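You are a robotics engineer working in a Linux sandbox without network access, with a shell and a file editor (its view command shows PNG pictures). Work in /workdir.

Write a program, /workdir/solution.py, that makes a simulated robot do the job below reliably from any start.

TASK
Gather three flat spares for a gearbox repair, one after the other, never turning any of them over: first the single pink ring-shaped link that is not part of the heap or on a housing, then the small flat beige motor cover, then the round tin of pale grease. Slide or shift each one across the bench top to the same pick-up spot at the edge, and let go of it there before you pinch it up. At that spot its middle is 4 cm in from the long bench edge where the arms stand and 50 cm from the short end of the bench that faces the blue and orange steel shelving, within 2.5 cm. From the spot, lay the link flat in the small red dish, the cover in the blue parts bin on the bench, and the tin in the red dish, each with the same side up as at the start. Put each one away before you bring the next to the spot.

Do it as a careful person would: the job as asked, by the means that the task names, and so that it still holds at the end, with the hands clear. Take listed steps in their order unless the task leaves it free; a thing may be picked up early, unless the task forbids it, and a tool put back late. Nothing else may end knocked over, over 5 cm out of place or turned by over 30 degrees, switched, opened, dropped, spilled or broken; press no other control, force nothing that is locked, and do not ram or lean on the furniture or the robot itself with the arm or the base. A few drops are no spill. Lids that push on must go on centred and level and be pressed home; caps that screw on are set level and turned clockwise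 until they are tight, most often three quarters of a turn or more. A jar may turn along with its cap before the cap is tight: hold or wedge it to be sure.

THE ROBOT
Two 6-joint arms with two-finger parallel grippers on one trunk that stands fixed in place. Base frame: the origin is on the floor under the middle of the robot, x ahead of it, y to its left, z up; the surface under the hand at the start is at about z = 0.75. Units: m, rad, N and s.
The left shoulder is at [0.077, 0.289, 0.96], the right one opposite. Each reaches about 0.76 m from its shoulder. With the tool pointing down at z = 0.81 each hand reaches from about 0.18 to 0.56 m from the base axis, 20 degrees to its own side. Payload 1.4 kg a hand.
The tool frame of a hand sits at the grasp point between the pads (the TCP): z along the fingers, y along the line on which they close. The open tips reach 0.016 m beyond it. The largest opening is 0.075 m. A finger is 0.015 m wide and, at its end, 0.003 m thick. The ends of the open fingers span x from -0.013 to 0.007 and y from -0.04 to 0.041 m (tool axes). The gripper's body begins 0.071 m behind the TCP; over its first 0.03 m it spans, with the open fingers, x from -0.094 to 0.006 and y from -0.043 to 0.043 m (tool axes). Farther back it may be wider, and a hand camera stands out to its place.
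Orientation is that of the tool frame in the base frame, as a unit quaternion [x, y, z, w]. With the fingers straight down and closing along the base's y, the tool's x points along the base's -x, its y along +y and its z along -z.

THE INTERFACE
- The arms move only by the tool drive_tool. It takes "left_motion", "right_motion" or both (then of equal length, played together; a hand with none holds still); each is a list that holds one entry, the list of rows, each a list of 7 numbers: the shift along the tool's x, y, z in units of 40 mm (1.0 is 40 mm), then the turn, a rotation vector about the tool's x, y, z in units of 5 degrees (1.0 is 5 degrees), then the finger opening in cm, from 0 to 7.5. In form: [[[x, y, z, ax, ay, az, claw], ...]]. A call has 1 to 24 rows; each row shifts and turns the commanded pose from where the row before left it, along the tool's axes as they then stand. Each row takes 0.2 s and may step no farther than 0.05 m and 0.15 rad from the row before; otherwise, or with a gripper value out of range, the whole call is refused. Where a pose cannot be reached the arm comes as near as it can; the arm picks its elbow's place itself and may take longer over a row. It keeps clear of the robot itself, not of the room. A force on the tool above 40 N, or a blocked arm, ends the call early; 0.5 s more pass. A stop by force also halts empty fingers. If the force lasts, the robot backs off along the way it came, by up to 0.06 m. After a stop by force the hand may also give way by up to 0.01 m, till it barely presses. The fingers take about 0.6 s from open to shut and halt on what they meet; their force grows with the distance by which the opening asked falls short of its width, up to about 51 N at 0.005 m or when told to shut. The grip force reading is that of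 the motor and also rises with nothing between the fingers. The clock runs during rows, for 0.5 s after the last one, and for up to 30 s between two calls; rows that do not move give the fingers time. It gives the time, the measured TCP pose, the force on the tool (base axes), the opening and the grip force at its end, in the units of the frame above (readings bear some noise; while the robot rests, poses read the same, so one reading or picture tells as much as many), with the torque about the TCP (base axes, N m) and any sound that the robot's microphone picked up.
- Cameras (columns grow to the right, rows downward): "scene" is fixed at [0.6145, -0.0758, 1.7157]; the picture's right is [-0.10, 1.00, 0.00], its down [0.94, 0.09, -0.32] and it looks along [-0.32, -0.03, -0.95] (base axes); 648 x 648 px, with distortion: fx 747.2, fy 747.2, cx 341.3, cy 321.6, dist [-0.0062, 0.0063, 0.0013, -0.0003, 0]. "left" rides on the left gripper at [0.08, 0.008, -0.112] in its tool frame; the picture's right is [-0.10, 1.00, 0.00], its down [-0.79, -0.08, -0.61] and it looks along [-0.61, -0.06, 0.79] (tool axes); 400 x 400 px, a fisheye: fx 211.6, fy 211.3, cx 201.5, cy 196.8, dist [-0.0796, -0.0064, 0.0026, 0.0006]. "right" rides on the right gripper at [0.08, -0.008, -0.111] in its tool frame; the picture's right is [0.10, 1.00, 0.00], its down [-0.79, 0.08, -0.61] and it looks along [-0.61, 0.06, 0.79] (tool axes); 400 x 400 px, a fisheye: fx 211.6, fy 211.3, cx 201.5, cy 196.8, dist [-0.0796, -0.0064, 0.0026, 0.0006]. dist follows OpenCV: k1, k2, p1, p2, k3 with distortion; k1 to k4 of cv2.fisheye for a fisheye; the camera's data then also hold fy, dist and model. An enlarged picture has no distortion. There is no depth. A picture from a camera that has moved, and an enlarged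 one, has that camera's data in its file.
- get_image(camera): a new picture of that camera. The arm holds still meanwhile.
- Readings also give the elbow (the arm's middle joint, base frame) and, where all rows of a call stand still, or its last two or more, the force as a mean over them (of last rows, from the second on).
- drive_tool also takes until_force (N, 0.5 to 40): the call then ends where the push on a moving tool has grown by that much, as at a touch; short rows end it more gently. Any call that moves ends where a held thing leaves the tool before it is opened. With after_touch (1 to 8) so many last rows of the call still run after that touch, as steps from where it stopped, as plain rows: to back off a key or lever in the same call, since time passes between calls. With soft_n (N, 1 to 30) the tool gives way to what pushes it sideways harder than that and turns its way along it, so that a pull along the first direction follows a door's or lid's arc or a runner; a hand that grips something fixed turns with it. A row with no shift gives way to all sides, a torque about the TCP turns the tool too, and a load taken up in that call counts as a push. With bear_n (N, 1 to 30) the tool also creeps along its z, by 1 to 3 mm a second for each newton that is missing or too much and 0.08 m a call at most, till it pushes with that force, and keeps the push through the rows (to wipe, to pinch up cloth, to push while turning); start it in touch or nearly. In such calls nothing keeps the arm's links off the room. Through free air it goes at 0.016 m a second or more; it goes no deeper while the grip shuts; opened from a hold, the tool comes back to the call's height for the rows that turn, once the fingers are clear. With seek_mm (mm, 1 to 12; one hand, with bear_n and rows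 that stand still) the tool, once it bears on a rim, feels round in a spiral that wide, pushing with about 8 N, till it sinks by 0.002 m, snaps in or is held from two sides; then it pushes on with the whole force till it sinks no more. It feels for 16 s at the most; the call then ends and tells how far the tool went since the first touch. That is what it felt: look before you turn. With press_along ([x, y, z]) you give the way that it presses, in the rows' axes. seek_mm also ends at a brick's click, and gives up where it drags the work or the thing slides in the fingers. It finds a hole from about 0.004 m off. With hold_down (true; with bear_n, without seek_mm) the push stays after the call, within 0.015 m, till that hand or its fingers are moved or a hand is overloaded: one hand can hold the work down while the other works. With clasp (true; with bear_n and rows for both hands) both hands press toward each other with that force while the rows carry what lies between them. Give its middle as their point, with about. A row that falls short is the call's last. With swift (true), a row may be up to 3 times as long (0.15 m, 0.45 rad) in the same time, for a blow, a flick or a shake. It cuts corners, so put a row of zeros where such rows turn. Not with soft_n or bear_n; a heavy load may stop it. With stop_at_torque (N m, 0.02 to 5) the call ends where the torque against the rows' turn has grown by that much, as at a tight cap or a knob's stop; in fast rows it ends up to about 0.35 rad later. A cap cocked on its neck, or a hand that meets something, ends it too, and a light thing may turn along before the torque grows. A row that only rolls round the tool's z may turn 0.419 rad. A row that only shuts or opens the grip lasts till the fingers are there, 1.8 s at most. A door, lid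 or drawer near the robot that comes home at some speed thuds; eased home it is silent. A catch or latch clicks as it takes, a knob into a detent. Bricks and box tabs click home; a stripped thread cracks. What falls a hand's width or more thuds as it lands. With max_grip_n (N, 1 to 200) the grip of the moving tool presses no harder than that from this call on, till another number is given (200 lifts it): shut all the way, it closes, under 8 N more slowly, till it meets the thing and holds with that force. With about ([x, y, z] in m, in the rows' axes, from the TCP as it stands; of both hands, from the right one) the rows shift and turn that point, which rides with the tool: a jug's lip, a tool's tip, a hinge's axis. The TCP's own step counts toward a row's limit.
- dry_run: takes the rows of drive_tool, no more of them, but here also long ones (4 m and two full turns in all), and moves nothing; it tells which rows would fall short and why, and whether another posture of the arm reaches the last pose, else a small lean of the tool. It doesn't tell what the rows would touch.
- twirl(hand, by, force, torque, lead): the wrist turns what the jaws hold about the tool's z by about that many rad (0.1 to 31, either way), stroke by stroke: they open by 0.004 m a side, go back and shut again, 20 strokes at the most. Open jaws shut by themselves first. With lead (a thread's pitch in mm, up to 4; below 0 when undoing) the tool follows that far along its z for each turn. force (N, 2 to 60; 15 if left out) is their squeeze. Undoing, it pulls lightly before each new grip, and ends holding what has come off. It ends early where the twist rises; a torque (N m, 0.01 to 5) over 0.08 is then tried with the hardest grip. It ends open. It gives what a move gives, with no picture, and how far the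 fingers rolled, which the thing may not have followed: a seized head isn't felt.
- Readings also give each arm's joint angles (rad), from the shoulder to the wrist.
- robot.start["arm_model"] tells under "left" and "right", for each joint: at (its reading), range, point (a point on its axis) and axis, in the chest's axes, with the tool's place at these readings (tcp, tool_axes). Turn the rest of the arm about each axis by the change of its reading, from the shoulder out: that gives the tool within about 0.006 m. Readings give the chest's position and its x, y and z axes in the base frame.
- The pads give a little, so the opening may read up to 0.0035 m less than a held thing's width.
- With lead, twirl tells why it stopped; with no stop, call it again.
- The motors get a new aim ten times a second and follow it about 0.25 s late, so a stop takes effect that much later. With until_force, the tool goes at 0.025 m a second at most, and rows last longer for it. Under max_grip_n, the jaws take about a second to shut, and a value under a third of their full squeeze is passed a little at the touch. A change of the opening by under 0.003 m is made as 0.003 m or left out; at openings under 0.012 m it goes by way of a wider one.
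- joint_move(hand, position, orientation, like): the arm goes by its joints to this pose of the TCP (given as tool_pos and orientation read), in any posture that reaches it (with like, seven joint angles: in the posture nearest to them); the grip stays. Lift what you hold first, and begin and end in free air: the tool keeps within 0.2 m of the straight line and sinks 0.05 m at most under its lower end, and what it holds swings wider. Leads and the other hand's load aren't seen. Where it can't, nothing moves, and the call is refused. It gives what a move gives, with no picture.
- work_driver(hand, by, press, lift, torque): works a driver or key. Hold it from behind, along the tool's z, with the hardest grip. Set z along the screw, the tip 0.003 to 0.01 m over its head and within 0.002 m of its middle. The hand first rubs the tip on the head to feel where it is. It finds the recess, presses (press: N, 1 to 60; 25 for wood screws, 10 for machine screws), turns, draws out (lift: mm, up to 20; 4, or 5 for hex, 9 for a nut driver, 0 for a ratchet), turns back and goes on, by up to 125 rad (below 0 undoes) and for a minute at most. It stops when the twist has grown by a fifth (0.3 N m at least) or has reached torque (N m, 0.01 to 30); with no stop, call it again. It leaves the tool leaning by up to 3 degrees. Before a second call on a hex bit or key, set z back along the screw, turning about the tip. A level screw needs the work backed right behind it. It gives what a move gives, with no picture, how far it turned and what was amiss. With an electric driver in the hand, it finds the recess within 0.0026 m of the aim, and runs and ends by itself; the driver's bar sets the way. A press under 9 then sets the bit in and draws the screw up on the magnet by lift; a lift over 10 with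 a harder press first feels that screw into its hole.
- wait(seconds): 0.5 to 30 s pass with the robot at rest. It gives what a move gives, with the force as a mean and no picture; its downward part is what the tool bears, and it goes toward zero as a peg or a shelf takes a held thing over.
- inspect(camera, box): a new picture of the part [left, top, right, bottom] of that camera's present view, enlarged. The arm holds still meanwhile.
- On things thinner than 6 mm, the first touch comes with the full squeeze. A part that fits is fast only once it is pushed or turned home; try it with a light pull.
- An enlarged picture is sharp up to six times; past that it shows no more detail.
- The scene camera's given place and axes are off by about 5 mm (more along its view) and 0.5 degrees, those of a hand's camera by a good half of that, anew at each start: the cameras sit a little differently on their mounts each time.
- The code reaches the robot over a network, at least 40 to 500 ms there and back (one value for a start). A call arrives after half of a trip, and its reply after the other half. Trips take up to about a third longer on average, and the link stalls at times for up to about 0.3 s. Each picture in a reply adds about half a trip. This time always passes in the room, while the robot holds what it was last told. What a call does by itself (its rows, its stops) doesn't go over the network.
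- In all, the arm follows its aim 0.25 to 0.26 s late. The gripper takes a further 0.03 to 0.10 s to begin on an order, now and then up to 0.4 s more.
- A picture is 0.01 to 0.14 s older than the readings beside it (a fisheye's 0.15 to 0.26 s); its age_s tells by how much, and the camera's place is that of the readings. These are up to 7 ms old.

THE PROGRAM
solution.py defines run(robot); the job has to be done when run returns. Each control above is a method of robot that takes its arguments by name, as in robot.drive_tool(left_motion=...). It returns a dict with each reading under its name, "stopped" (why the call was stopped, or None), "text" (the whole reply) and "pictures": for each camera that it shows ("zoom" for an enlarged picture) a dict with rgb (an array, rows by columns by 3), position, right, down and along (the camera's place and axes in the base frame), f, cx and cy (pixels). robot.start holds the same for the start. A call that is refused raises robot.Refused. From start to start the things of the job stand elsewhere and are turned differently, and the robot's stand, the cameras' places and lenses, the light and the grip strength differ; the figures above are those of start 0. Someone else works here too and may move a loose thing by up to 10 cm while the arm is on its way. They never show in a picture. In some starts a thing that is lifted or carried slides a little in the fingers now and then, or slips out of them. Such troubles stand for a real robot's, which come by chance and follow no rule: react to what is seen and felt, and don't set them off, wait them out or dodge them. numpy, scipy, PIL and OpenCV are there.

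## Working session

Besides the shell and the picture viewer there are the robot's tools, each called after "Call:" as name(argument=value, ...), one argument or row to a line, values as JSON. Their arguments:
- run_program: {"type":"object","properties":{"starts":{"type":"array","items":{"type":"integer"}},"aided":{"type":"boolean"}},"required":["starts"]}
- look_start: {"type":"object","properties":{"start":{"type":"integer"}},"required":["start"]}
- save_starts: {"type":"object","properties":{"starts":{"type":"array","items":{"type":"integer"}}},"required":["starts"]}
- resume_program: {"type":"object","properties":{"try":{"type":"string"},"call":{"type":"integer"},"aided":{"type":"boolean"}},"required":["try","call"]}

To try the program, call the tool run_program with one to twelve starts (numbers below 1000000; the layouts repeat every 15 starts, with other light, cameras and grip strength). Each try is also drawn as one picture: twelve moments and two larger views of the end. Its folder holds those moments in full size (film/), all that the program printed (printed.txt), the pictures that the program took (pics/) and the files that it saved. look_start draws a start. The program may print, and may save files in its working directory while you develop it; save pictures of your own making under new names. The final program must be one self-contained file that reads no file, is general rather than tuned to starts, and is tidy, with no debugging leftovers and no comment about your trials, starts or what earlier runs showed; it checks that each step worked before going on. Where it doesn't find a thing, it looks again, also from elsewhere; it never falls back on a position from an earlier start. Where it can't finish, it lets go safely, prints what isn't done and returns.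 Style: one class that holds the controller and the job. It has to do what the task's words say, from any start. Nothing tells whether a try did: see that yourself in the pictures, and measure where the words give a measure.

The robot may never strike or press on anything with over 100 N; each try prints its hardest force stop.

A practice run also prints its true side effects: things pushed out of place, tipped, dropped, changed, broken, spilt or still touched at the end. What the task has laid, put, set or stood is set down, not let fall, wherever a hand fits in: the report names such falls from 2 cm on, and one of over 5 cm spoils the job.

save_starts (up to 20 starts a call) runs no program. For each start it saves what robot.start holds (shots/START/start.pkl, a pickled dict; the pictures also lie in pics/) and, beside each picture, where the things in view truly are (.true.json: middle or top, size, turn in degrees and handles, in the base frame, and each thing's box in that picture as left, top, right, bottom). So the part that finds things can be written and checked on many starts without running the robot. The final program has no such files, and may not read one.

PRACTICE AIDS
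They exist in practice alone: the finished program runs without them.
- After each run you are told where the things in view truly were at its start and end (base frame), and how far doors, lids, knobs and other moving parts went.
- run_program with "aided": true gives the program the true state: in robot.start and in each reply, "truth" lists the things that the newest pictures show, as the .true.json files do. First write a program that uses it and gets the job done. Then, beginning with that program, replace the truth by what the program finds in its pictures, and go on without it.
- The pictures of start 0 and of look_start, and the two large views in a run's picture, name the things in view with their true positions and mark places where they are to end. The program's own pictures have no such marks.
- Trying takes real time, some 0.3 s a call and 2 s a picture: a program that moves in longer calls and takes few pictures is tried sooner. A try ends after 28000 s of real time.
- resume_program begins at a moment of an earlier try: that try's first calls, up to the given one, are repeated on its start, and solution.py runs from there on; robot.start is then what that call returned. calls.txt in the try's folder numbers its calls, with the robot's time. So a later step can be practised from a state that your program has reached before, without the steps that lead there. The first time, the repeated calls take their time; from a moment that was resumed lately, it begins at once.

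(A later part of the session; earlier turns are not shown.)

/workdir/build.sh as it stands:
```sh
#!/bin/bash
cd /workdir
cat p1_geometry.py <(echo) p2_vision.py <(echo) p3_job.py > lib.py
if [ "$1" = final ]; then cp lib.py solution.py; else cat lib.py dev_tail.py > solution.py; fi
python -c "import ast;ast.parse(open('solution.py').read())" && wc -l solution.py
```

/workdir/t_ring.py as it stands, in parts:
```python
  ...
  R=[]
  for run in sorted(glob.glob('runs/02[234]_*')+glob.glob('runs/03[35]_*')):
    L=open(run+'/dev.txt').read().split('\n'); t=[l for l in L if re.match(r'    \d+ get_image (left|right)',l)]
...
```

Call:
run_program(
  starts=[203,204,205,206,207,208,209,210,211,212,213,214],
  aided=true,
)

```text
start 203: the program ran to its end; ended at 416 s after 334 calls; force stops 0; side effects: none; picture: runs/036_start203/film.png
truly, at the start (base frame, m): crank link middle [0.37, -0.091, 0.752], turned -95.0 degrees; bare bench strip top [0.345, 0.3, 0.75], turned 90.0 degrees; reject dish top [0.455, 0.132, 0.754], turned 29.0 degrees; motor cover middle [0.265, 0.083, 0.756], turned 77.0 degrees; pin bin top [0.511, -0.14, 0.754], turned -84.0 degrees; grease tin middle [0.312, 0.195, 0.76], turned 73.0 degrees; reject dish middle [0.455, 0.132, 0.762], turned 29.0 degrees; pin bin middle [0.511, -0.14, 0.787], turned -84.0 degrees; marker pen middle [0.61, 0.03, 0.759], turned 102.0 degrees
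truly, at the end (base frame, m): crank link middle [0.479, 0.141, 0.756], turned -89.0 degrees; bare bench strip top [0.345, 0.3, 0.75], turned 90.0 degrees; reject dish top [0.455, 0.132, 0.754], turned 29.0 degrees; motor cover middle [0.47, -0.147, 0.76], turned 6.0 degrees; pin bin top [0.511, -0.142, 0.754], turned -84.0 degrees; grease tin middle [0.444, 0.126, 0.764], turned 82.0 degrees; bare housing middle [0.561, 0.446, 0.761], turned 81.0 degrees; ink pad middle [0.575, -0.425, 0.758], turned 90.0 degrees; pin bin middle [0.511, -0.142, 0.787], turned -84.0 degrees
truly, parts that move: count key slides from 0 (shut) to 2 (open) mm: -0 at the start, -0 to -0 on the way, -0 at the end; zero key slides from 0 (shut) to 2 (open) mm: -0 at the start, -0 to -0 on the way, -0 at the end
Trouble with the tin: it is no longer at the spot.
The link lies in the dish.
The cover lies in the bin.
The tin lies in the dish.

start 204: the program ran to its end; ended at 427 s after 379 calls; force stops 0; side effects: none; picture: runs/036_start204/film.png
truly, at the start (base frame, m): crank link middle [0.45, 0.001, 0.752], turned 6.0 degrees; bare bench strip top [0.395, 0.35, 0.75], turned 90.0 degrees; reject dish top [0.493, 0.095, 0.754], turned 114.0 degrees; motor cover middle [0.403, 0.184, 0.756], turned 95.0 degrees; pin bin top [0.603, -0.123, 0.754], turned -106.0 degrees; grease tin middle [0.396, 0.282, 0.76], turned 78.0 degrees; reject dish middle [0.493, 0.095, 0.762], turned 114.0 degrees; pin bin middle [0.603, -0.123, 0.787], turned -106.0 degrees
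truly, at the end (base frame, m): crank link middle [0.489, 0.122, 0.756], turned -5.0 degrees; bare bench strip top [0.395, 0.35, 0.75], turned 90.0 degrees; reject dish top [0.492, 0.096, 0.754], turned 114.0 degrees; motor cover middle [0.556, -0.108, 0.76], turned -1.0 degrees; pin bin top [0.603, -0.123, 0.754], turned -106.0 degrees; grease tin middle [0.497, 0.09, 0.764], turned -97.0 degrees; bare housing middle [0.611, 0.496, 0.761], turned 81.0 degrees
truly, parts that move: contact arm turns from -4 (shut) to 100 (open) degrees: 100 at the start, 100 to 100 on the way, 100 at the end
Trouble with the link: the left hand stopped (stopped in row 3 (left hand): the held thing left the tool; the commanded pose is now the measured one).
The link lies in the dish.
The cover lies in the bin.
The tin lies in the dish.

start 205: the program ran to its end; ended at 363 s after 325 calls; force stops 0; side effects: none; picture: runs/036_start205/film.png
truly, at the start (base frame, m): crank link middle [0.344, -0.167, 0.752], turned -48.0 degrees; bare bench strip top [0.345, 0.25, 0.75], turned 90.0 degrees; reject dish top [0.471, -0.06, 0.754], turned -33.0 degrees; motor cover middle [0.262, 0.037, 0.756], turned 87.0 degrees; pin bin top [0.509, -0.246, 0.754], turned -80.0 degrees; grease tin middle [0.325, 0.059, 0.76], turned 105.0 degrees; pin bin middle [0.509, -0.246, 0.787], turned -80.0 degrees; reject dish middle [0.471, -0.06, 0.762], turned -33.0 degrees; marker pen middle [0.61, -0.02, 0.759], turned 102.0 degrees; rubber stamp middle [0.65, -0.37, 0.789], turned -180.0 degrees; ink pad middle [0.575, -0.475, 0.758], turned 90.0 degrees
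truly, at the end (base frame, m): crank link middle [0.453, -0.044, 0.756], turned 28.0 degrees; bare bench strip top [0.345, 0.25, 0.75], turned 90.0 degrees; reject dish top [0.47, -0.059, 0.754], turned -33.0 degrees; motor cover middle [0.482, -0.253, 0.76], turned 10.0 degrees; pin bin top [0.509, -0.246, 0.754], turned -80.0 degrees; grease tin middle [0.479, -0.066, 0.764], turned 46.0 degrees; bare housing middle [0.561, 0.396, 0.761], turned 81.0 degrees; pin bin middle [0.509, -0.246, 0.787], turned -80.0 degrees; ink pad middle [0.575, -0.475, 0.758], turned 90.0 degrees
truly, parts that move: count key slides from 0 (shut) to 2 (open) mm: -0 at the start, -0 to -0 on the way, -0 at the end; zero key slides from 0 (shut) to 2 (open) mm: -0 at the start, -0 to -0 on the way, -0 at the end; contact arm turns from -4 (shut) to 100 (open) degrees: 100 at the start, 100 to 100 on the way, 100 at the end
Trouble with the cover: the left hand stopped (stopped in row 2 (left hand): the held thing left the tool; the commanded pose is now the measured one).
The link lies in the dish.
The cover lies in the bin.
The tin lies in the dish.

start 206: the program ran to its end; ended at 305 s after 261 calls; force stops 0; side effects: none; picture: runs/036_start206/film.png
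truly, at the start (base frame, m): crank link middle [0.442, -0.117, 0.752], turned -162.0 degrees; bare bench strip top [0.395, 0.25, 0.75], turned 90.0 degrees; reject dish top [0.505, 0.048, 0.754], turned -85.0 degrees; motor cover middle [0.412, -0.05, 0.756], turned 125.0 degrees; pin bin top [0.594, -0.228, 0.754], turned 75.0 degrees; grease tin middle [0.39, 0.17, 0.76], turned 144.0 degrees; reject dish middle [0.505, 0.048, 0.762], turned -85.0 degrees; pin bin middle [0.594, -0.228, 0.787], turned 75.0 degrees; marker pen middle [0.66, -0.02, 0.759], turned 102.0 degrees
truly, at the end (base frame, m): crank link middle [0.511, 0.072, 0.756], turned -24.0 degrees; bare bench strip top [0.395, 0.25, 0.75], turned 90.0 degrees; reject dish top [0.505, 0.048, 0.754], turned -85.0 degrees; motor cover middle [0.552, -0.218, 0.76], turned -14.0 degrees; pin bin top [0.594, -0.228, 0.754], turned 75.0 degrees; grease tin middle [0.507, 0.036, 0.764], turned -179.0 degrees; bare housing middle [0.611, 0.396, 0.761], turned 81.0 degrees
truly, parts that move: zero key slides from 0 (shut) to 2 (open) mm: -0 at the start, -0 to -0 on the way, -0 at the end; count key slides from 0 (shut) to 2 (open) mm: -0 at the start, -0 to -0 on the way, -0 at the end; contact arm turns from -4 (shut) to 100 (open) degrees: 100 at the start, 100 to 100 on the way, 100 at the end
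The link lies in the dish.
The cover lies in the bin.
The tin lies in the dish.

start 207: the program ran to its end; ended at 315 s after 279 calls; force stops 0; side effects: none; picture: runs/036_start207/film.png
truly, at the start (base frame, m): crank link middle [0.371, -0.095, 0.752], turned 133.0 degrees; bare bench strip top [0.345, 0.3, 0.75], turned 90.0 degrees; reject dish top [0.437, 0.015, 0.754], turned -114.0 degrees; motor cover middle [0.256, 0.061, 0.756], turned 7.0 degrees; pin bin top [0.508, -0.232, 0.754], turned 170.0 degrees; grease tin middle [0.248, 0.144, 0.76], turned 68.0 degrees; pin bin middle [0.508, -0.232, 0.787], turned 170.0 degrees; reject dish middle [0.437, 0.015, 0.762], turned -114.0 degrees; rubber stamp middle [0.65, -0.32, 0.789], turned -180.0 degrees; ink pad middle [0.575, -0.425, 0.758], turned 90.0 degrees; marker pen middle [0.61, 0.03, 0.759], turned 102.0 degrees
truly, at the end (base frame, m): crank link middle [0.429, -0.006, 0.756], turned 126.0 degrees; bare bench strip top [0.345, 0.3, 0.75], turned 90.0 degrees; reject dish top [0.437, 0.015, 0.754], turned -114.0 degrees; motor cover middle [0.5, -0.276, 0.76], turned 80.0 degrees; pin bin top [0.508, -0.232, 0.754], turned 170.0 degrees; grease tin middle [0.443, 0.028, 0.764], turned 91.0 degrees; bare housing middle [0.561, 0.446, 0.761], turned 81.0 degrees; pin bin middle [0.508, -0.232, 0.787], turned 170.0 degrees; ink pad middle [0.575, -0.425, 0.758], turned 90.0 degrees
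truly, parts that move: count key slides from 0 (shut) to 2 (open) mm: -0 at the start, -0 to -0 on the way, -0 at the end; zero key slides from 0 (shut) to 2 (open) mm: -0 at the start, -0 to -0 on the way, -0 at the end; contact arm turns from -4 (shut) to 100 (open) degrees: 100 at the start, 100 to 100 on the way, 100 at the end
The link lies in the dish.
The cover lies in the bin.
The tin lies in the dish.

start 208: the program ran to its end; ended at 364 s after 289 calls; force stops 0; side effects: none; picture: runs/036_start208/film.png
truly, at the start (base frame, m): crank link middle [0.448, -0.118, 0.752], turned -78.0 degrees; bare bench strip top [0.395, 0.3, 0.75], turned 90.0 degrees; reject dish top [0.487, 0.082, 0.754], turned 94.0 degrees; motor cover middle [0.344, 0.058, 0.756], turned -20.0 degrees; pin bin top [0.555, -0.238, 0.754], turned 178.0 degrees; grease tin middle [0.329, 0.127, 0.76], turned -96.0 degrees; reject dish middle [0.487, 0.082, 0.762], turned 94.0 degrees; pin bin middle [0.555, -0.238, 0.787], turned 178.0 degrees; marker pen middle [0.66, 0.03, 0.759], turned 102.0 degrees
truly, at the end (base frame, m): crank link middle [0.489, 0.107, 0.756], turned -25.0 degrees; bare bench strip top [0.395, 0.3, 0.75], turned 90.0 degrees; reject dish top [0.487, 0.082, 0.754], turned 94.0 degrees; motor cover middle [0.544, -0.214, 0.76], turned 178.0 degrees; pin bin top [0.555, -0.238, 0.754], turned 178.0 degrees; grease tin middle [0.484, 0.075, 0.764], turned -11.0 degrees; bare housing middle [0.611, 0.446, 0.761], turned 81.0 degrees; pin bin middle [0.555, -0.238, 0.787], turned 178.0 degrees
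truly, parts that move: count key slides from 0 (shut) to 2 (open) mm: -0 at the start, -0 to -0 on the way, -0 at the end; zero key slides from 0 (shut) to 2 (open) mm: -0 at the start, -0 to -0 on the way, -0 at the end; contact arm turns from -4 (shut) to 100 (open) degrees: 100 at the start, 100 to 100 on the way, 100 at the end
The link lies in the dish.
The cover lies in the bin.
The tin lies in the dish.

start 209: the program ran to its end; ended at 359 s after 284 calls; force stops 0; side effects: none; picture: runs/036_start209/film.png
truly, at the start (base frame, m): crank link middle [0.386, -0.169, 0.752], turned 74.0 degrees; bare bench strip top [0.345, 0.3, 0.75], turned 90.0 degrees; reject dish top [0.433, 0.063, 0.754], turned -98.0 degrees; motor cover middle [0.305, 0.011, 0.756], turned 8.0 degrees; pin bin top [0.606, -0.186, 0.754], turned -177.0 degrees; grease tin middle [0.323, 0.121, 0.76], turned 136.0 degrees; reject dish middle [0.433, 0.063, 0.762], turned -98.0 degrees; pin bin middle [0.606, -0.186, 0.787], turned -177.0 degrees; rubber stamp middle [0.65, -0.32, 0.789], turned -180.0 degrees; marker pen middle [0.61, 0.03, 0.759], turned 102.0 degrees; ink pad middle [0.575, -0.425, 0.758], turned 90.0 degrees
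truly, at the end (base frame, m): crank link middle [0.427, 0.043, 0.756], turned 143.0 degrees; bare bench strip top [0.345, 0.3, 0.75], turned 90.0 degrees; reject dish top [0.433, 0.063, 0.754], turned -98.0 degrees; motor cover middle [0.578, -0.223, 0.76], turned 4.0 degrees; pin bin top [0.606, -0.186, 0.754], turned -177.0 degrees; grease tin middle [0.433, 0.079, 0.764], turned -112.0 degrees; bare housing middle [0.561, 0.446, 0.761], turned 81.0 degrees; ink pad middle [0.575, -0.425, 0.758], turned 90.0 degrees
truly, parts that move: count key slides from 0 (shut) to 2 (open) mm: -0 at the start, -0 to -0 on the way, -0 at the end; zero key slides from 0 (shut) to 2 (open) mm: -0 at the start, -0 to -0 on the way, -0 at the end; contact arm turns from -4 (shut) to 100 (open) degrees: 100 at the start, 100 to 100 on the way, 100 at the end
The link lies in the dish.
The cover lies in the bin.
The tin lies in the dish.

start 210: the program ran to its end; ended at 479 s after 349 calls; force stops 0; side effects: none; picture: runs/036_start210/film.png
truly, at the start (base frame, m): crank link middle [0.416, -0.078, 0.752], turned 80.0 degrees; bare bench strip top [0.395, 0.25, 0.75], turned 90.0 degrees; reject dish top [0.484, 0.013, 0.754], turned 74.0 degrees; motor cover middle [0.291, -0.012, 0.756], turned -152.0 degrees; pin bin top [0.555, -0.252, 0.754], turned 93.0 degrees; grease tin middle [0.35, 0.065, 0.76], turned -95.0 degrees; reject dish middle [0.484, 0.013, 0.762], turned 74.0 degrees; pin bin middle [0.555, -0.252, 0.787], turned 93.0 degrees; marker pen middle [0.66, -0.02, 0.759], turned 102.0 degrees
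truly, at the end (base frame, m): crank link middle [0.498, 0.036, 0.756], turned -44.0 degrees; bare bench strip top [0.395, 0.25, 0.75], turned 90.0 degrees; reject dish top [0.484, 0.013, 0.754], turned 74.0 degrees; motor cover middle [0.494, -0.255, 0.76], turned -177.0 degrees; pin bin top [0.555, -0.25, 0.754], turned 92.0 degrees; grease tin middle [0.477, 0.001, 0.764], turned -171.0 degrees; bare housing middle [0.611, 0.396, 0.761], turned 81.0 degrees; pin bin middle [0.555, -0.25, 0.787], turned 92.0 degrees
truly, parts that move: count key slides from 0 (shut) to 2 (open) mm: -0 at the start, -0 to -0 on the way, -0 at the end
Trouble with the link: the left hand stopped (stopped in row 17 (left hand): the held thing left the tool; the commanded pose is now the measured one).
The link lies in the dish.
The cover lies in the bin.
The tin lies in the dish.

start 211: the program ran to its end; ended at 549 s after 343 calls; force stops 0; side effects: none; picture: runs/036_start211/film.png
truly, at the start (base frame, m): crank link middle [0.449, -0.081, 0.752], turned 90.0 degrees; bare bench strip top [0.395, 0.3, 0.75], turned 90.0 degrees; reject dish top [0.488, -0.008, 0.754], turned -75.0 degrees; motor cover middle [0.39, -0.049, 0.756], turned -35.0 degrees; pin bin top [0.535, -0.21, 0.754], turned 101.0 degrees; grease tin middle [0.322, 0.156, 0.76], turned 157.0 degrees; pin bin middle [0.535, -0.21, 0.787], turned 101.0 degrees; reject dish middle [0.488, -0.008, 0.762], turned -75.0 degrees
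truly, at the end (base frame, m): crank link middle [0.491, -0.027, 0.756], turned 2.0 degrees; bare bench strip top [0.395, 0.3, 0.75], turned 90.0 degrees; reject dish top [0.489, -0.007, 0.754], turned -75.0 degrees; motor cover middle [0.487, -0.221, 0.76], turned 11.0 degrees; pin bin top [0.535, -0.21, 0.754], turned 101.0 degrees; grease tin middle [0.485, 0.004, 0.764], turned 108.0 degrees; bare housing middle [0.611, 0.446, 0.761], turned 81.0 degrees; pin bin middle [0.535, -0.21, 0.787], turned 101.0 degrees
truly, parts that move: count key slides from 0 (shut) to 2 (open) mm: -0 at the start, -0 to -0 on the way, -0 at the end; contact arm turns from -4 (shut) to 100 (open) degrees: 100 at the start, 100 to 100 on the way, 100 at the end
Trouble with the tin: it is not between the fingers.
The link lies in the dish.
The cover lies in the bin.
The tin lies in the dish.

start 212: the program ran to its end; ended at 478 s after 362 calls; force stops 0; side effects: none; picture: runs/036_start212/film.png
truly, at the start (base frame, m): crank link middle [0.466, -0.073, 0.752], turned -53.0 degrees; bare bench strip top [0.445, 0.3, 0.75], turned 90.0 degrees; reject dish top [0.535, 0.091, 0.754], turned 3.0 degrees; motor cover middle [0.383, 0.011, 0.756], turned -143.0 degrees; pin bin top [0.606, -0.209, 0.754], turned 1.0 degrees; grease tin middle [0.385, 0.112, 0.76], turned -42.0 degrees; reject dish middle [0.535, 0.091, 0.762], turned 3.0 degrees; pin bin middle [0.606, -0.209, 0.787], turned 1.0 degrees
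truly, at the end (base frame, m): crank link middle [0.512, 0.092, 0.756], turned 66.0 degrees; bare bench strip top [0.445, 0.3, 0.75], turned 90.0 degrees; reject dish top [0.537, 0.091, 0.754], turned 3.0 degrees; motor cover middle [0.578, -0.201, 0.76], turned -179.0 degrees; pin bin top [0.607, -0.209, 0.754], turned 1.0 degrees; grease tin middle [0.549, 0.09, 0.764], turned -47.0 degrees
truly, parts that move: count key slides from 0 (shut) to 2 (open) mm: -0 at the start, -0 to -0 on the way, -0 at the end; zero key slides from 0 (shut) to 2 (open) mm: -0 at the start, -0 to -0 on the way, -0 at the end; contact arm turns from -4 (shut) to 100 (open) degrees: 100 at the start, 100 to 100 on the way, 100 at the end
Trouble with the link: the hand's camera does not see it.
The link lies in the dish.
The cover lies in the bin.
The tin lies in the dish.

start 213: the program ran to its end; ended at 401 s after 289 calls; force stops 0; side effects: none; picture: runs/036_start213/film.png
truly, at the start (base frame, m): crank link middle [0.313, -0.159, 0.752], turned -90.0 degrees; bare bench strip top [0.345, 0.25, 0.75], turned 90.0 degrees; reject dish top [0.426, -0.05, 0.754], turned 170.0 degrees; motor cover middle [0.257, 0.021, 0.756], turned -39.0 degrees; pin bin top [0.484, -0.285, 0.754], turned -74.0 degrees; grease tin middle [0.289, 0.094, 0.76], turned -31.0 degrees; pin bin middle [0.484, -0.285, 0.787], turned -74.0 degrees; reject dish middle [0.426, -0.05, 0.762], turned 170.0 degrees; rubber stamp middle [0.65, -0.37, 0.789], turned -180.0 degrees; ink pad middle [0.575, -0.475, 0.758], turned 90.0 degrees; marker pen middle [0.61, -0.02, 0.759], turned 102.0 degrees
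truly, at the end (base frame, m): crank link middle [0.405, -0.043, 0.756], turned 52.0 degrees; bare bench strip top [0.345, 0.25, 0.75], turned 90.0 degrees; reject dish top [0.426, -0.05, 0.754], turned 170.0 degrees; motor cover middle [0.444, -0.299, 0.76], turned 16.0 degrees; pin bin top [0.484, -0.285, 0.754], turned -74.0 degrees; grease tin middle [0.44, -0.05, 0.764], turned -18.0 degrees; pin bin middle [0.484, -0.285, 0.787], turned -74.0 degrees; bare housing middle [0.561, 0.396, 0.761], turned 81.0 degrees; ink pad middle [0.575, -0.475, 0.758], turned 90.0 degrees
truly, parts that move: zero key slides from 0 (shut) to 2 (open) mm: -0 at the start, -0 to -0 on the way, -0 at the end; count key slides from 0 (shut) to 2 (open) mm: -0 at the start, -0 to -0 on the way, -0 at the end; contact arm turns from -4 (shut) to 100 (open) degrees: 100 at the start, 100 to 100 on the way, 100 at the end
The link lies in the dish.
The cover lies in the bin.
The tin lies in the dish.

start 214: the program ran to its end; ended at 368 s after 268 calls; force stops 0; side effects: none; picture: runs/036_start214/film.png
truly, at the start (base frame, m): crank link middle [0.362, -0.142, 0.752], turned -179.0 degrees; bare bench strip top [0.345, 0.3, 0.75], turned 90.0 degrees; reject dish top [0.427, 0.019, 0.754], turned 58.0 degrees; motor cover middle [0.266, 0.013, 0.756], turned 40.0 degrees; pin bin top [0.508, -0.19, 0.754], turned -5.0 degrees; grease tin middle [0.316, 0.084, 0.76], turned 87.0 degrees; reject dish middle [0.427, 0.019, 0.762], turned 58.0 degrees; pin bin middle [0.508, -0.19, 0.787], turned -5.0 degrees; marker pen middle [0.61, 0.03, 0.759], turned 102.0 degrees
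truly, at the end (base frame, m): crank link middle [0.41, -0.002, 0.756], turned 118.0 degrees; bare bench strip top [0.345, 0.3, 0.75], turned 90.0 degrees; reject dish top [0.427, 0.019, 0.754], turned 58.0 degrees; motor cover middle [0.51, -0.156, 0.76], turned -96.0 degrees; pin bin top [0.508, -0.19, 0.754], turned -5.0 degrees; grease tin middle [0.435, 0.022, 0.764], turned 152.0 degrees; bare housing middle [0.561, 0.446, 0.761], turned 81.0 degrees; ink pad middle [0.575, -0.425, 0.758], turned 90.0 degrees; pin bin middle [0.508, -0.19, 0.787], turned -5.0 degrees
truly, parts that move: count key slides from 0 (shut) to 2 (open) mm: -0 at the start, -0 to -0 on the way, -0 at the end; zero key slides from 0 (shut) to 2 (open) mm: -0 at the start, -0 to -0 on the way, -0 at the end; contact arm turns from -4 (shut) to 100 (open) degrees: 100 at the start, 100 to 100 on the way, 100 at the end
The link lies in the dish.
The cover lies in the bin.
The tin lies in the dish.
```

```bash
cd /workdir && python summ.py runs/036_start* 2>&1 | grep -v "^ *$" | grep "^036\|!!" | cut -c1-170; python summ.py runs/036_start* 2>&1 | grep -o "err [0-9]*" | sort -k2 -n | uniq -c | tail -4; grep -B7 "!! pinch\|!! hover" runs/036_start21[12]/dev.txt | grep -v "get_image\|inspect" | cut -c16-200
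```

```text
036_start203 t416 F10 | link 25,-4,z756,t0 cover 1,-41,z760,t0 tin -13,0,z764,t0 | moved dish 0/0 bin 2/0 
     put tin @252 !! it is no longer at the spot -> [ 264. -122.  760.] t0
036_start204 t427 F11 | link 25,-8,z756,t0 cover -1,-49,z760,t0 tin -8,-2,z764,t0 | moved dish 1/0 bin 0/0 
     put link @81 !! the left hand stopped (stopped in row 3 (left hand): the held thing le -> [297.   8. 752.] t0
036_start205 t362 F13 | link -22,3,z756,t0 cover 2,-28,z760,t0 tin 11,-1,z764,t0 | moved dish 1/0 bin 0/0 
     sli cover @112 !! the left hand stopped (stopped in row 2 (left hand): the held thing le -> [263.  33. 756.] t0
036_start206 t304 F14 | link -23,8,z756,t0 cover -1,43,z760,t0 tin 12,1,z764,t0 | moved dish 0/0 bin 0/0 
036_start207 t315 F12 | link 22,1,z756,t0 cover 0,45,z760,t0 tin -14,0,z764,t0 | moved dish 0/0 bin 0/0 
036_start208 t363 F10 | link 25,-4,z756,t0 cover 12,-24,z760,t0 tin -7,3,z764,t0 | moved dish 0/0 bin 0/0 
036_start209 t358 F10 | link 21,-3,z756,t0 cover 30,35,z760,t0 tin -16,-2,z764,t0 | moved dish 0/0 bin 0/0 
036_start210 t478 F12 | link 26,-7,z756,t0 cover -3,61,z760,t0 tin -13,3,z764,t0 | moved dish 0/0 bin 2/-1 
     put link @61 !! the left hand stopped (stopped in row 17 (left hand): the held thing l -> [398. -48. 752.] t0
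036_start211 t548 F14 | link 20,-3,z756,t0 cover -2,49,z760,t0 tin -12,-1,z764,t0 | moved dish 1/0 bin 0/0 
     put tin @255 !! it is not between the fingers -> [302. -45. 760.] t0
036_start212 t478 F13 | link -25,2,z756,t0 cover -29,9,z760,t0 tin 12,-2,z764,t0 | moved dish 2/0 bin 1/0 
     sli link @25 !! the hand's camera does not see it -> [520. -71. 752.] t0
036_start213 t400 F15 | link 22,-3,z756,t0 cover 2,-42,z760,t0 tin -14,-2,z764,t0 | moved dish 0/0 bin 0/0 
036_start214 t368 F9 | link -27,3,z756,t0 cover -1,34,z760,t0 tin 7,-5,z764,t0 | moved dish 0/0 bin 0/0 
      1 err 9
      2 err 10
      1 err 13
      1 err 169
11/dev.txt-    265 t423 r n1 [306.7 -38.3 769.1 62 22] lag [2.4 3.0 0.3] g55.7/0 F [0 1 2]  
11/dev.txt-    266 t424 r n1 [307.1 -37.5 767.8 62 23] lag [2.9 3.9 2.0] g55.7/0 F [ 0 -1  1]  
11/dev.txt-    267 t426 r n1 [306.1 -38.3 765.0 62 23] lag [2.3 3.7 2.2] g55.7/0 F [0 0 2]  
11/dev.txt-    268 t427 r n1 [306.8 -38.6 762.2 62 23] lag [2.8 3.5 2.4] g55.7/0 F [-2 -2  3]  
11/dev.txt-    269 t428 r n1 [306.8 -37.5 759.0 62 23] lag [3.0 4.4 2.2] g55.7/0 F [1 0 5]  
11/dev.txt-   note tin () False  cands 0.98/0.44/0.98 (0.0s)
11/dev.txt:  !! pinch it is not between the fingers

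12/dev.txt-    26 t38 r n20 [466.8 -67.3 793.0 -23 12] lag [1.8 1.9 6.8] g27.9/0 F [5 2 2]   |link [520.0 -71.0 752.0] y-61 t0
12/dev.txt-   survey dish[531.4 100.7 750.0 3 1] d[-3.6 9.7] bin[602.2 -200.8 750.0 91 1] d[-3.8 8.2] link?[460.9 -66.4 750.0 -37 1] d[-59.1 4.6] cover[378.5 20.0 750.0 37 1] d[-4.5 9.0
12/dev.txt-   align right dish,bin,cover d [6.8 -8.6 -1.3] shift [-3.9 1.4 -0.1] turn [-1.8  3.1  0.1]
12/dev.txt-   note link (0.004,) False  cands  (0.0s)
12/dev.txt-   note link () False  cands  (0.0s)
12/dev.txt:  !! hover_over the hand's camera does not see it
```

```bash
cd /workdir && python summ.py runs/036_start212 | cut -c1-260; grep -n "plan_slide\|touch\|hover_over" runs/036_start212/dev.txt | cut -c1-170 | head -14; awk '/plan_slide/{n++} n==2' runs/036_start212/dev.txt | grep -v "get_image\|inspect" | cut -c1-150 | sed -n '22,48p'; sed -i "s/glob.glob('runs\/02\[234\]_\*')+glob.glob('runs\/03\[35\]_\*')/glob.glob(sys.argv[1])/" t_ring.py; python t_ring.py 'runs/036_*' | head -8
```

```text
036_start212 t478 F13 | link -25,2,z756,t0 cover -29,9,z760,t0 tin 12,-2,z764,t0 | moved dish 2/0 bin 1/0 
   
     sli link @25 !! the hand's camera does not see it -> [520. -71. 752.] t0
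     sli link err 169 lift 0 tilt 0  sli link err 2 lift 0 tilt 1  put link drop 2 z 756 t0/3  sli cover err 3 lift 1 tilt 1  put cover drop 1 z 760 t0/3  sli tin err 3 lift 0 tilt 1  put tin drop 0 z 764 t0/2
46:   plan_slide right [465.0 -69.2 751.1 -23 12] cost 5.8 path [406.6 -55.1 751.1 7 12] [348.1 -41.0 751.1 37 12] (1.9s)
54:  !! hover_over the hand's camera does not see it
65:   plan_slide right [540.9 -65.9 752.1 -1 22] cost 11.9 path [525.1 -38.4 752.1 -1 22] [347.8 -38.7 752.1 74 22] (4.9s)
73:   hover_over right [541.3 -65.9 752.1 -1 22] cost 11.9 (5.7s)
90:   touch right dz 2.0
104:   touch right dz -0.3
138:   plan_slide right [515.1 -56.3 750.0 129 0] cost 6.7 path [421.5 -130.1 750.0 77 0] [338.7 -44.3 750.0 24 0] (1.7s)
145:   hover_over right [515.0 -56.5 750.0 129 0] cost 6.7 (2.4s)
161:   touch right dz 0.3
176:   touch right dz 0.5
226:   hover_over left [339.9 -41.2 751.1 24 12] cost 3.7 (1.7s)
243:   touch left dz 1.7
258:   touch left dz 0.0
300:   plan_slide left [378.5 20.0 753.0 37 0] cost 0.4 path [361.0 -11.6 753.0 37 0] [343.6 -43.2 753.0 37 0] (1.0s)
    48 t72 r n1 [543.4 -65.0 753.4 -2 23] lag [4.0 2.2 12.1] g0.0/46 F [2 1 2]   |link [541.0 -69.0 752.0] y-62 t0
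    49 t73 r n1 [542.7 -65.1 754.1 -2 23] lag [3.3 2.1 3.7] g0.0/46 F [4 2 1]  
   touch right dz 2.0
    50 t74 r n3 [540.5 -67.5 763.0 -2 21] lag [-5.0 -2.3 -11.0] g0.0/46 F [ 5  3 -2]   |link [537.0 -71.0 752.0] y-62 t0
    51 t75 r n1 [544.2 -65.6 768.3 -2 22] lag [-1.9 -1.4 -2.1] g0.0/46 F [-5 -3 -1]  
    52 t76 r n1 [543.5 -64.8 766.5 -1 22] lag [-0.8 -0.5 -0.9] g0.0/47 F [-2 -1  1]  
    53 t77 r n2 [542.3 -66.1 762.6 -1 22] lag [-0.7 -1.2 -0.0] g0.0/46 F [3 2 0]  
    54 t78 r n1 [541.5 -66.3 760.5 -1 22] lag [-0.9 -1.5 1.4] g0.0/46 F [3 2 1]  
    55 t79 r n1 [542.5 -65.8 759.5 -1 22] lag [0.2 -1.3 3.4] g0.0/46 F [2 1 1]  
    56 t80 r n1 [541.7 -64.9 757.6 -1 22] lag [0.2 -0.3 4.5] g0.0/46 F [6 2 1]  
    57 t81 r n1 [541.1 -65.8 755.2 -1 22] lag [-0.2 -0.6 5.1] g0.0/46 F [1 1 1]  
    58 t82 r n1 [543.0 -65.1 755.0 -2 22] lag [1.6 0.1 7.9] g0.0/46 F [-4 -3  3]  
    59 t83 r n1 [542.6 -64.6 753.9 -2 22] lag [2.1 1.0 9.8] g0.0/46 F [5 3 2]  
    60 t84 r n1 [543.3 -65.3 752.0 -2 23] lag [3.6 1.1 10.8] g0.0/46 F [3 2 2]   |link [538.0 -71.0 752.0] y-63 t0
    61 t85 r n1 [543.0 -64.9 751.7 -2 23] lag [4.5 1.8 13.6] g0.0/46 F [4 3 4]  
    62 t86 r n1 [542.5 -66.5 751.8 -2 23] lag [4.0 0.2 3.1] g0.0/46 F [-2  0  1]  
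   touch right dz -0.3
    63 t87 r n2 [542.1 -66.1 752.3 -2 23] lag [4.0 0.6 3.3] g0.0/46 F [4 1 0]  
    64 t88 r n1 [541.5 -65.4 752.0 -2 23] lag [-0.6 0.7 0.7] g0.0/46 F [-4 -2  0]  
    65 t89 r n2 [533.8 -55.8 753.1 -1 22] lag [0.0 -3.0 2.3] g0.0/46 F [-9 -6  2]   |link [532.0 -63.0 752.0] y-65 t0
    66 t91 r n2 [527.2 -36.4 754.9 -1 22] lag [2.2 -0.9 5.0] g0.0/46 F [-7 -5  1]   |link [531.0 -57.0 752.0] y-69 t0
    67 t92 r n2 [520.8 -35.7 755.5 4 24] lag [12.7 1.8 8.3] g0.0/46 F [6 3 1]   |link [526.0 -58.0 752.0] y-68 t0
    68 t93 r n2 [501.4 -38.0 752.8 10 24] lag [12.8 2.1 4.0] g0.0/46 F [7 3 0]   |link [519.0 -59.0 752.0] y-81 t0
   align right dish,bin,cover d [0.3 -2.0 0.4] shift [-0.9 -0.1 -4.8] turn [-2.3  2.  -0.3]
    70 t95 r n2 [485.5 -39.6 753.3 17 24] lag [11.7 0.7 2.7] g0.0/46 F [ 6  3 -1]  
    71 t96 r n2 [468.5 -38.8 753.3 23 24] lag [9.5 0.1 1.5] g0.0/47 F [ 2  0 -1]  
    72 t97 r n2 [452.3 -37.8 753.0 29 23] lag [8.0 0.6 0.6] g0.0/46 F [ 5  2 -2]  
failed (np.float64(1.323995329309137), np.float64(1.3332586603754408), np.float64(5.590853354046846)) None
29
lean -25 -5 2 ring behind corner [5.6 5.8 6.6 7.3 7.5] moved along [-0.9 -0.8 -0.5 -0.3 -0.2]
lean -5 3 10 ring behind corner [4.8 5.2 6.5 7.6 8.3] moved along [-4.  -0.9 -0.   0.4  0.6]
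lean 3 9 2 ring behind corner [6.2 6.3 6.5 6.7 6.7] moved along [-0.  -0.   0.   0.1  0.1]
lean 9 14 8 ring behind corner [4.8 5.3 6.7 8.3 9.3] moved along [-2.  -1.5 -0.1  1.   1.1]
lean 14 25 7 ring behind corner [-366.  -144.2    4.1   11.2   14. ] moved along [-1.  -0.9 -0.3  0.1  0.3]
[22.0, -366.0, 29.8, 0.0, 0.0, 0.0, '036_start212', '043_right.png']
```

```bash
cd /workdir && ./build.sh final && awk 'length>120{print FILENAME": "FNR}' solution.py; cp solution.py final_candidate_3.py; cp p1_geometry.py p1_v3.py; cp p3_job.py p3_v3.py
```

```text
1327 solution.py
```

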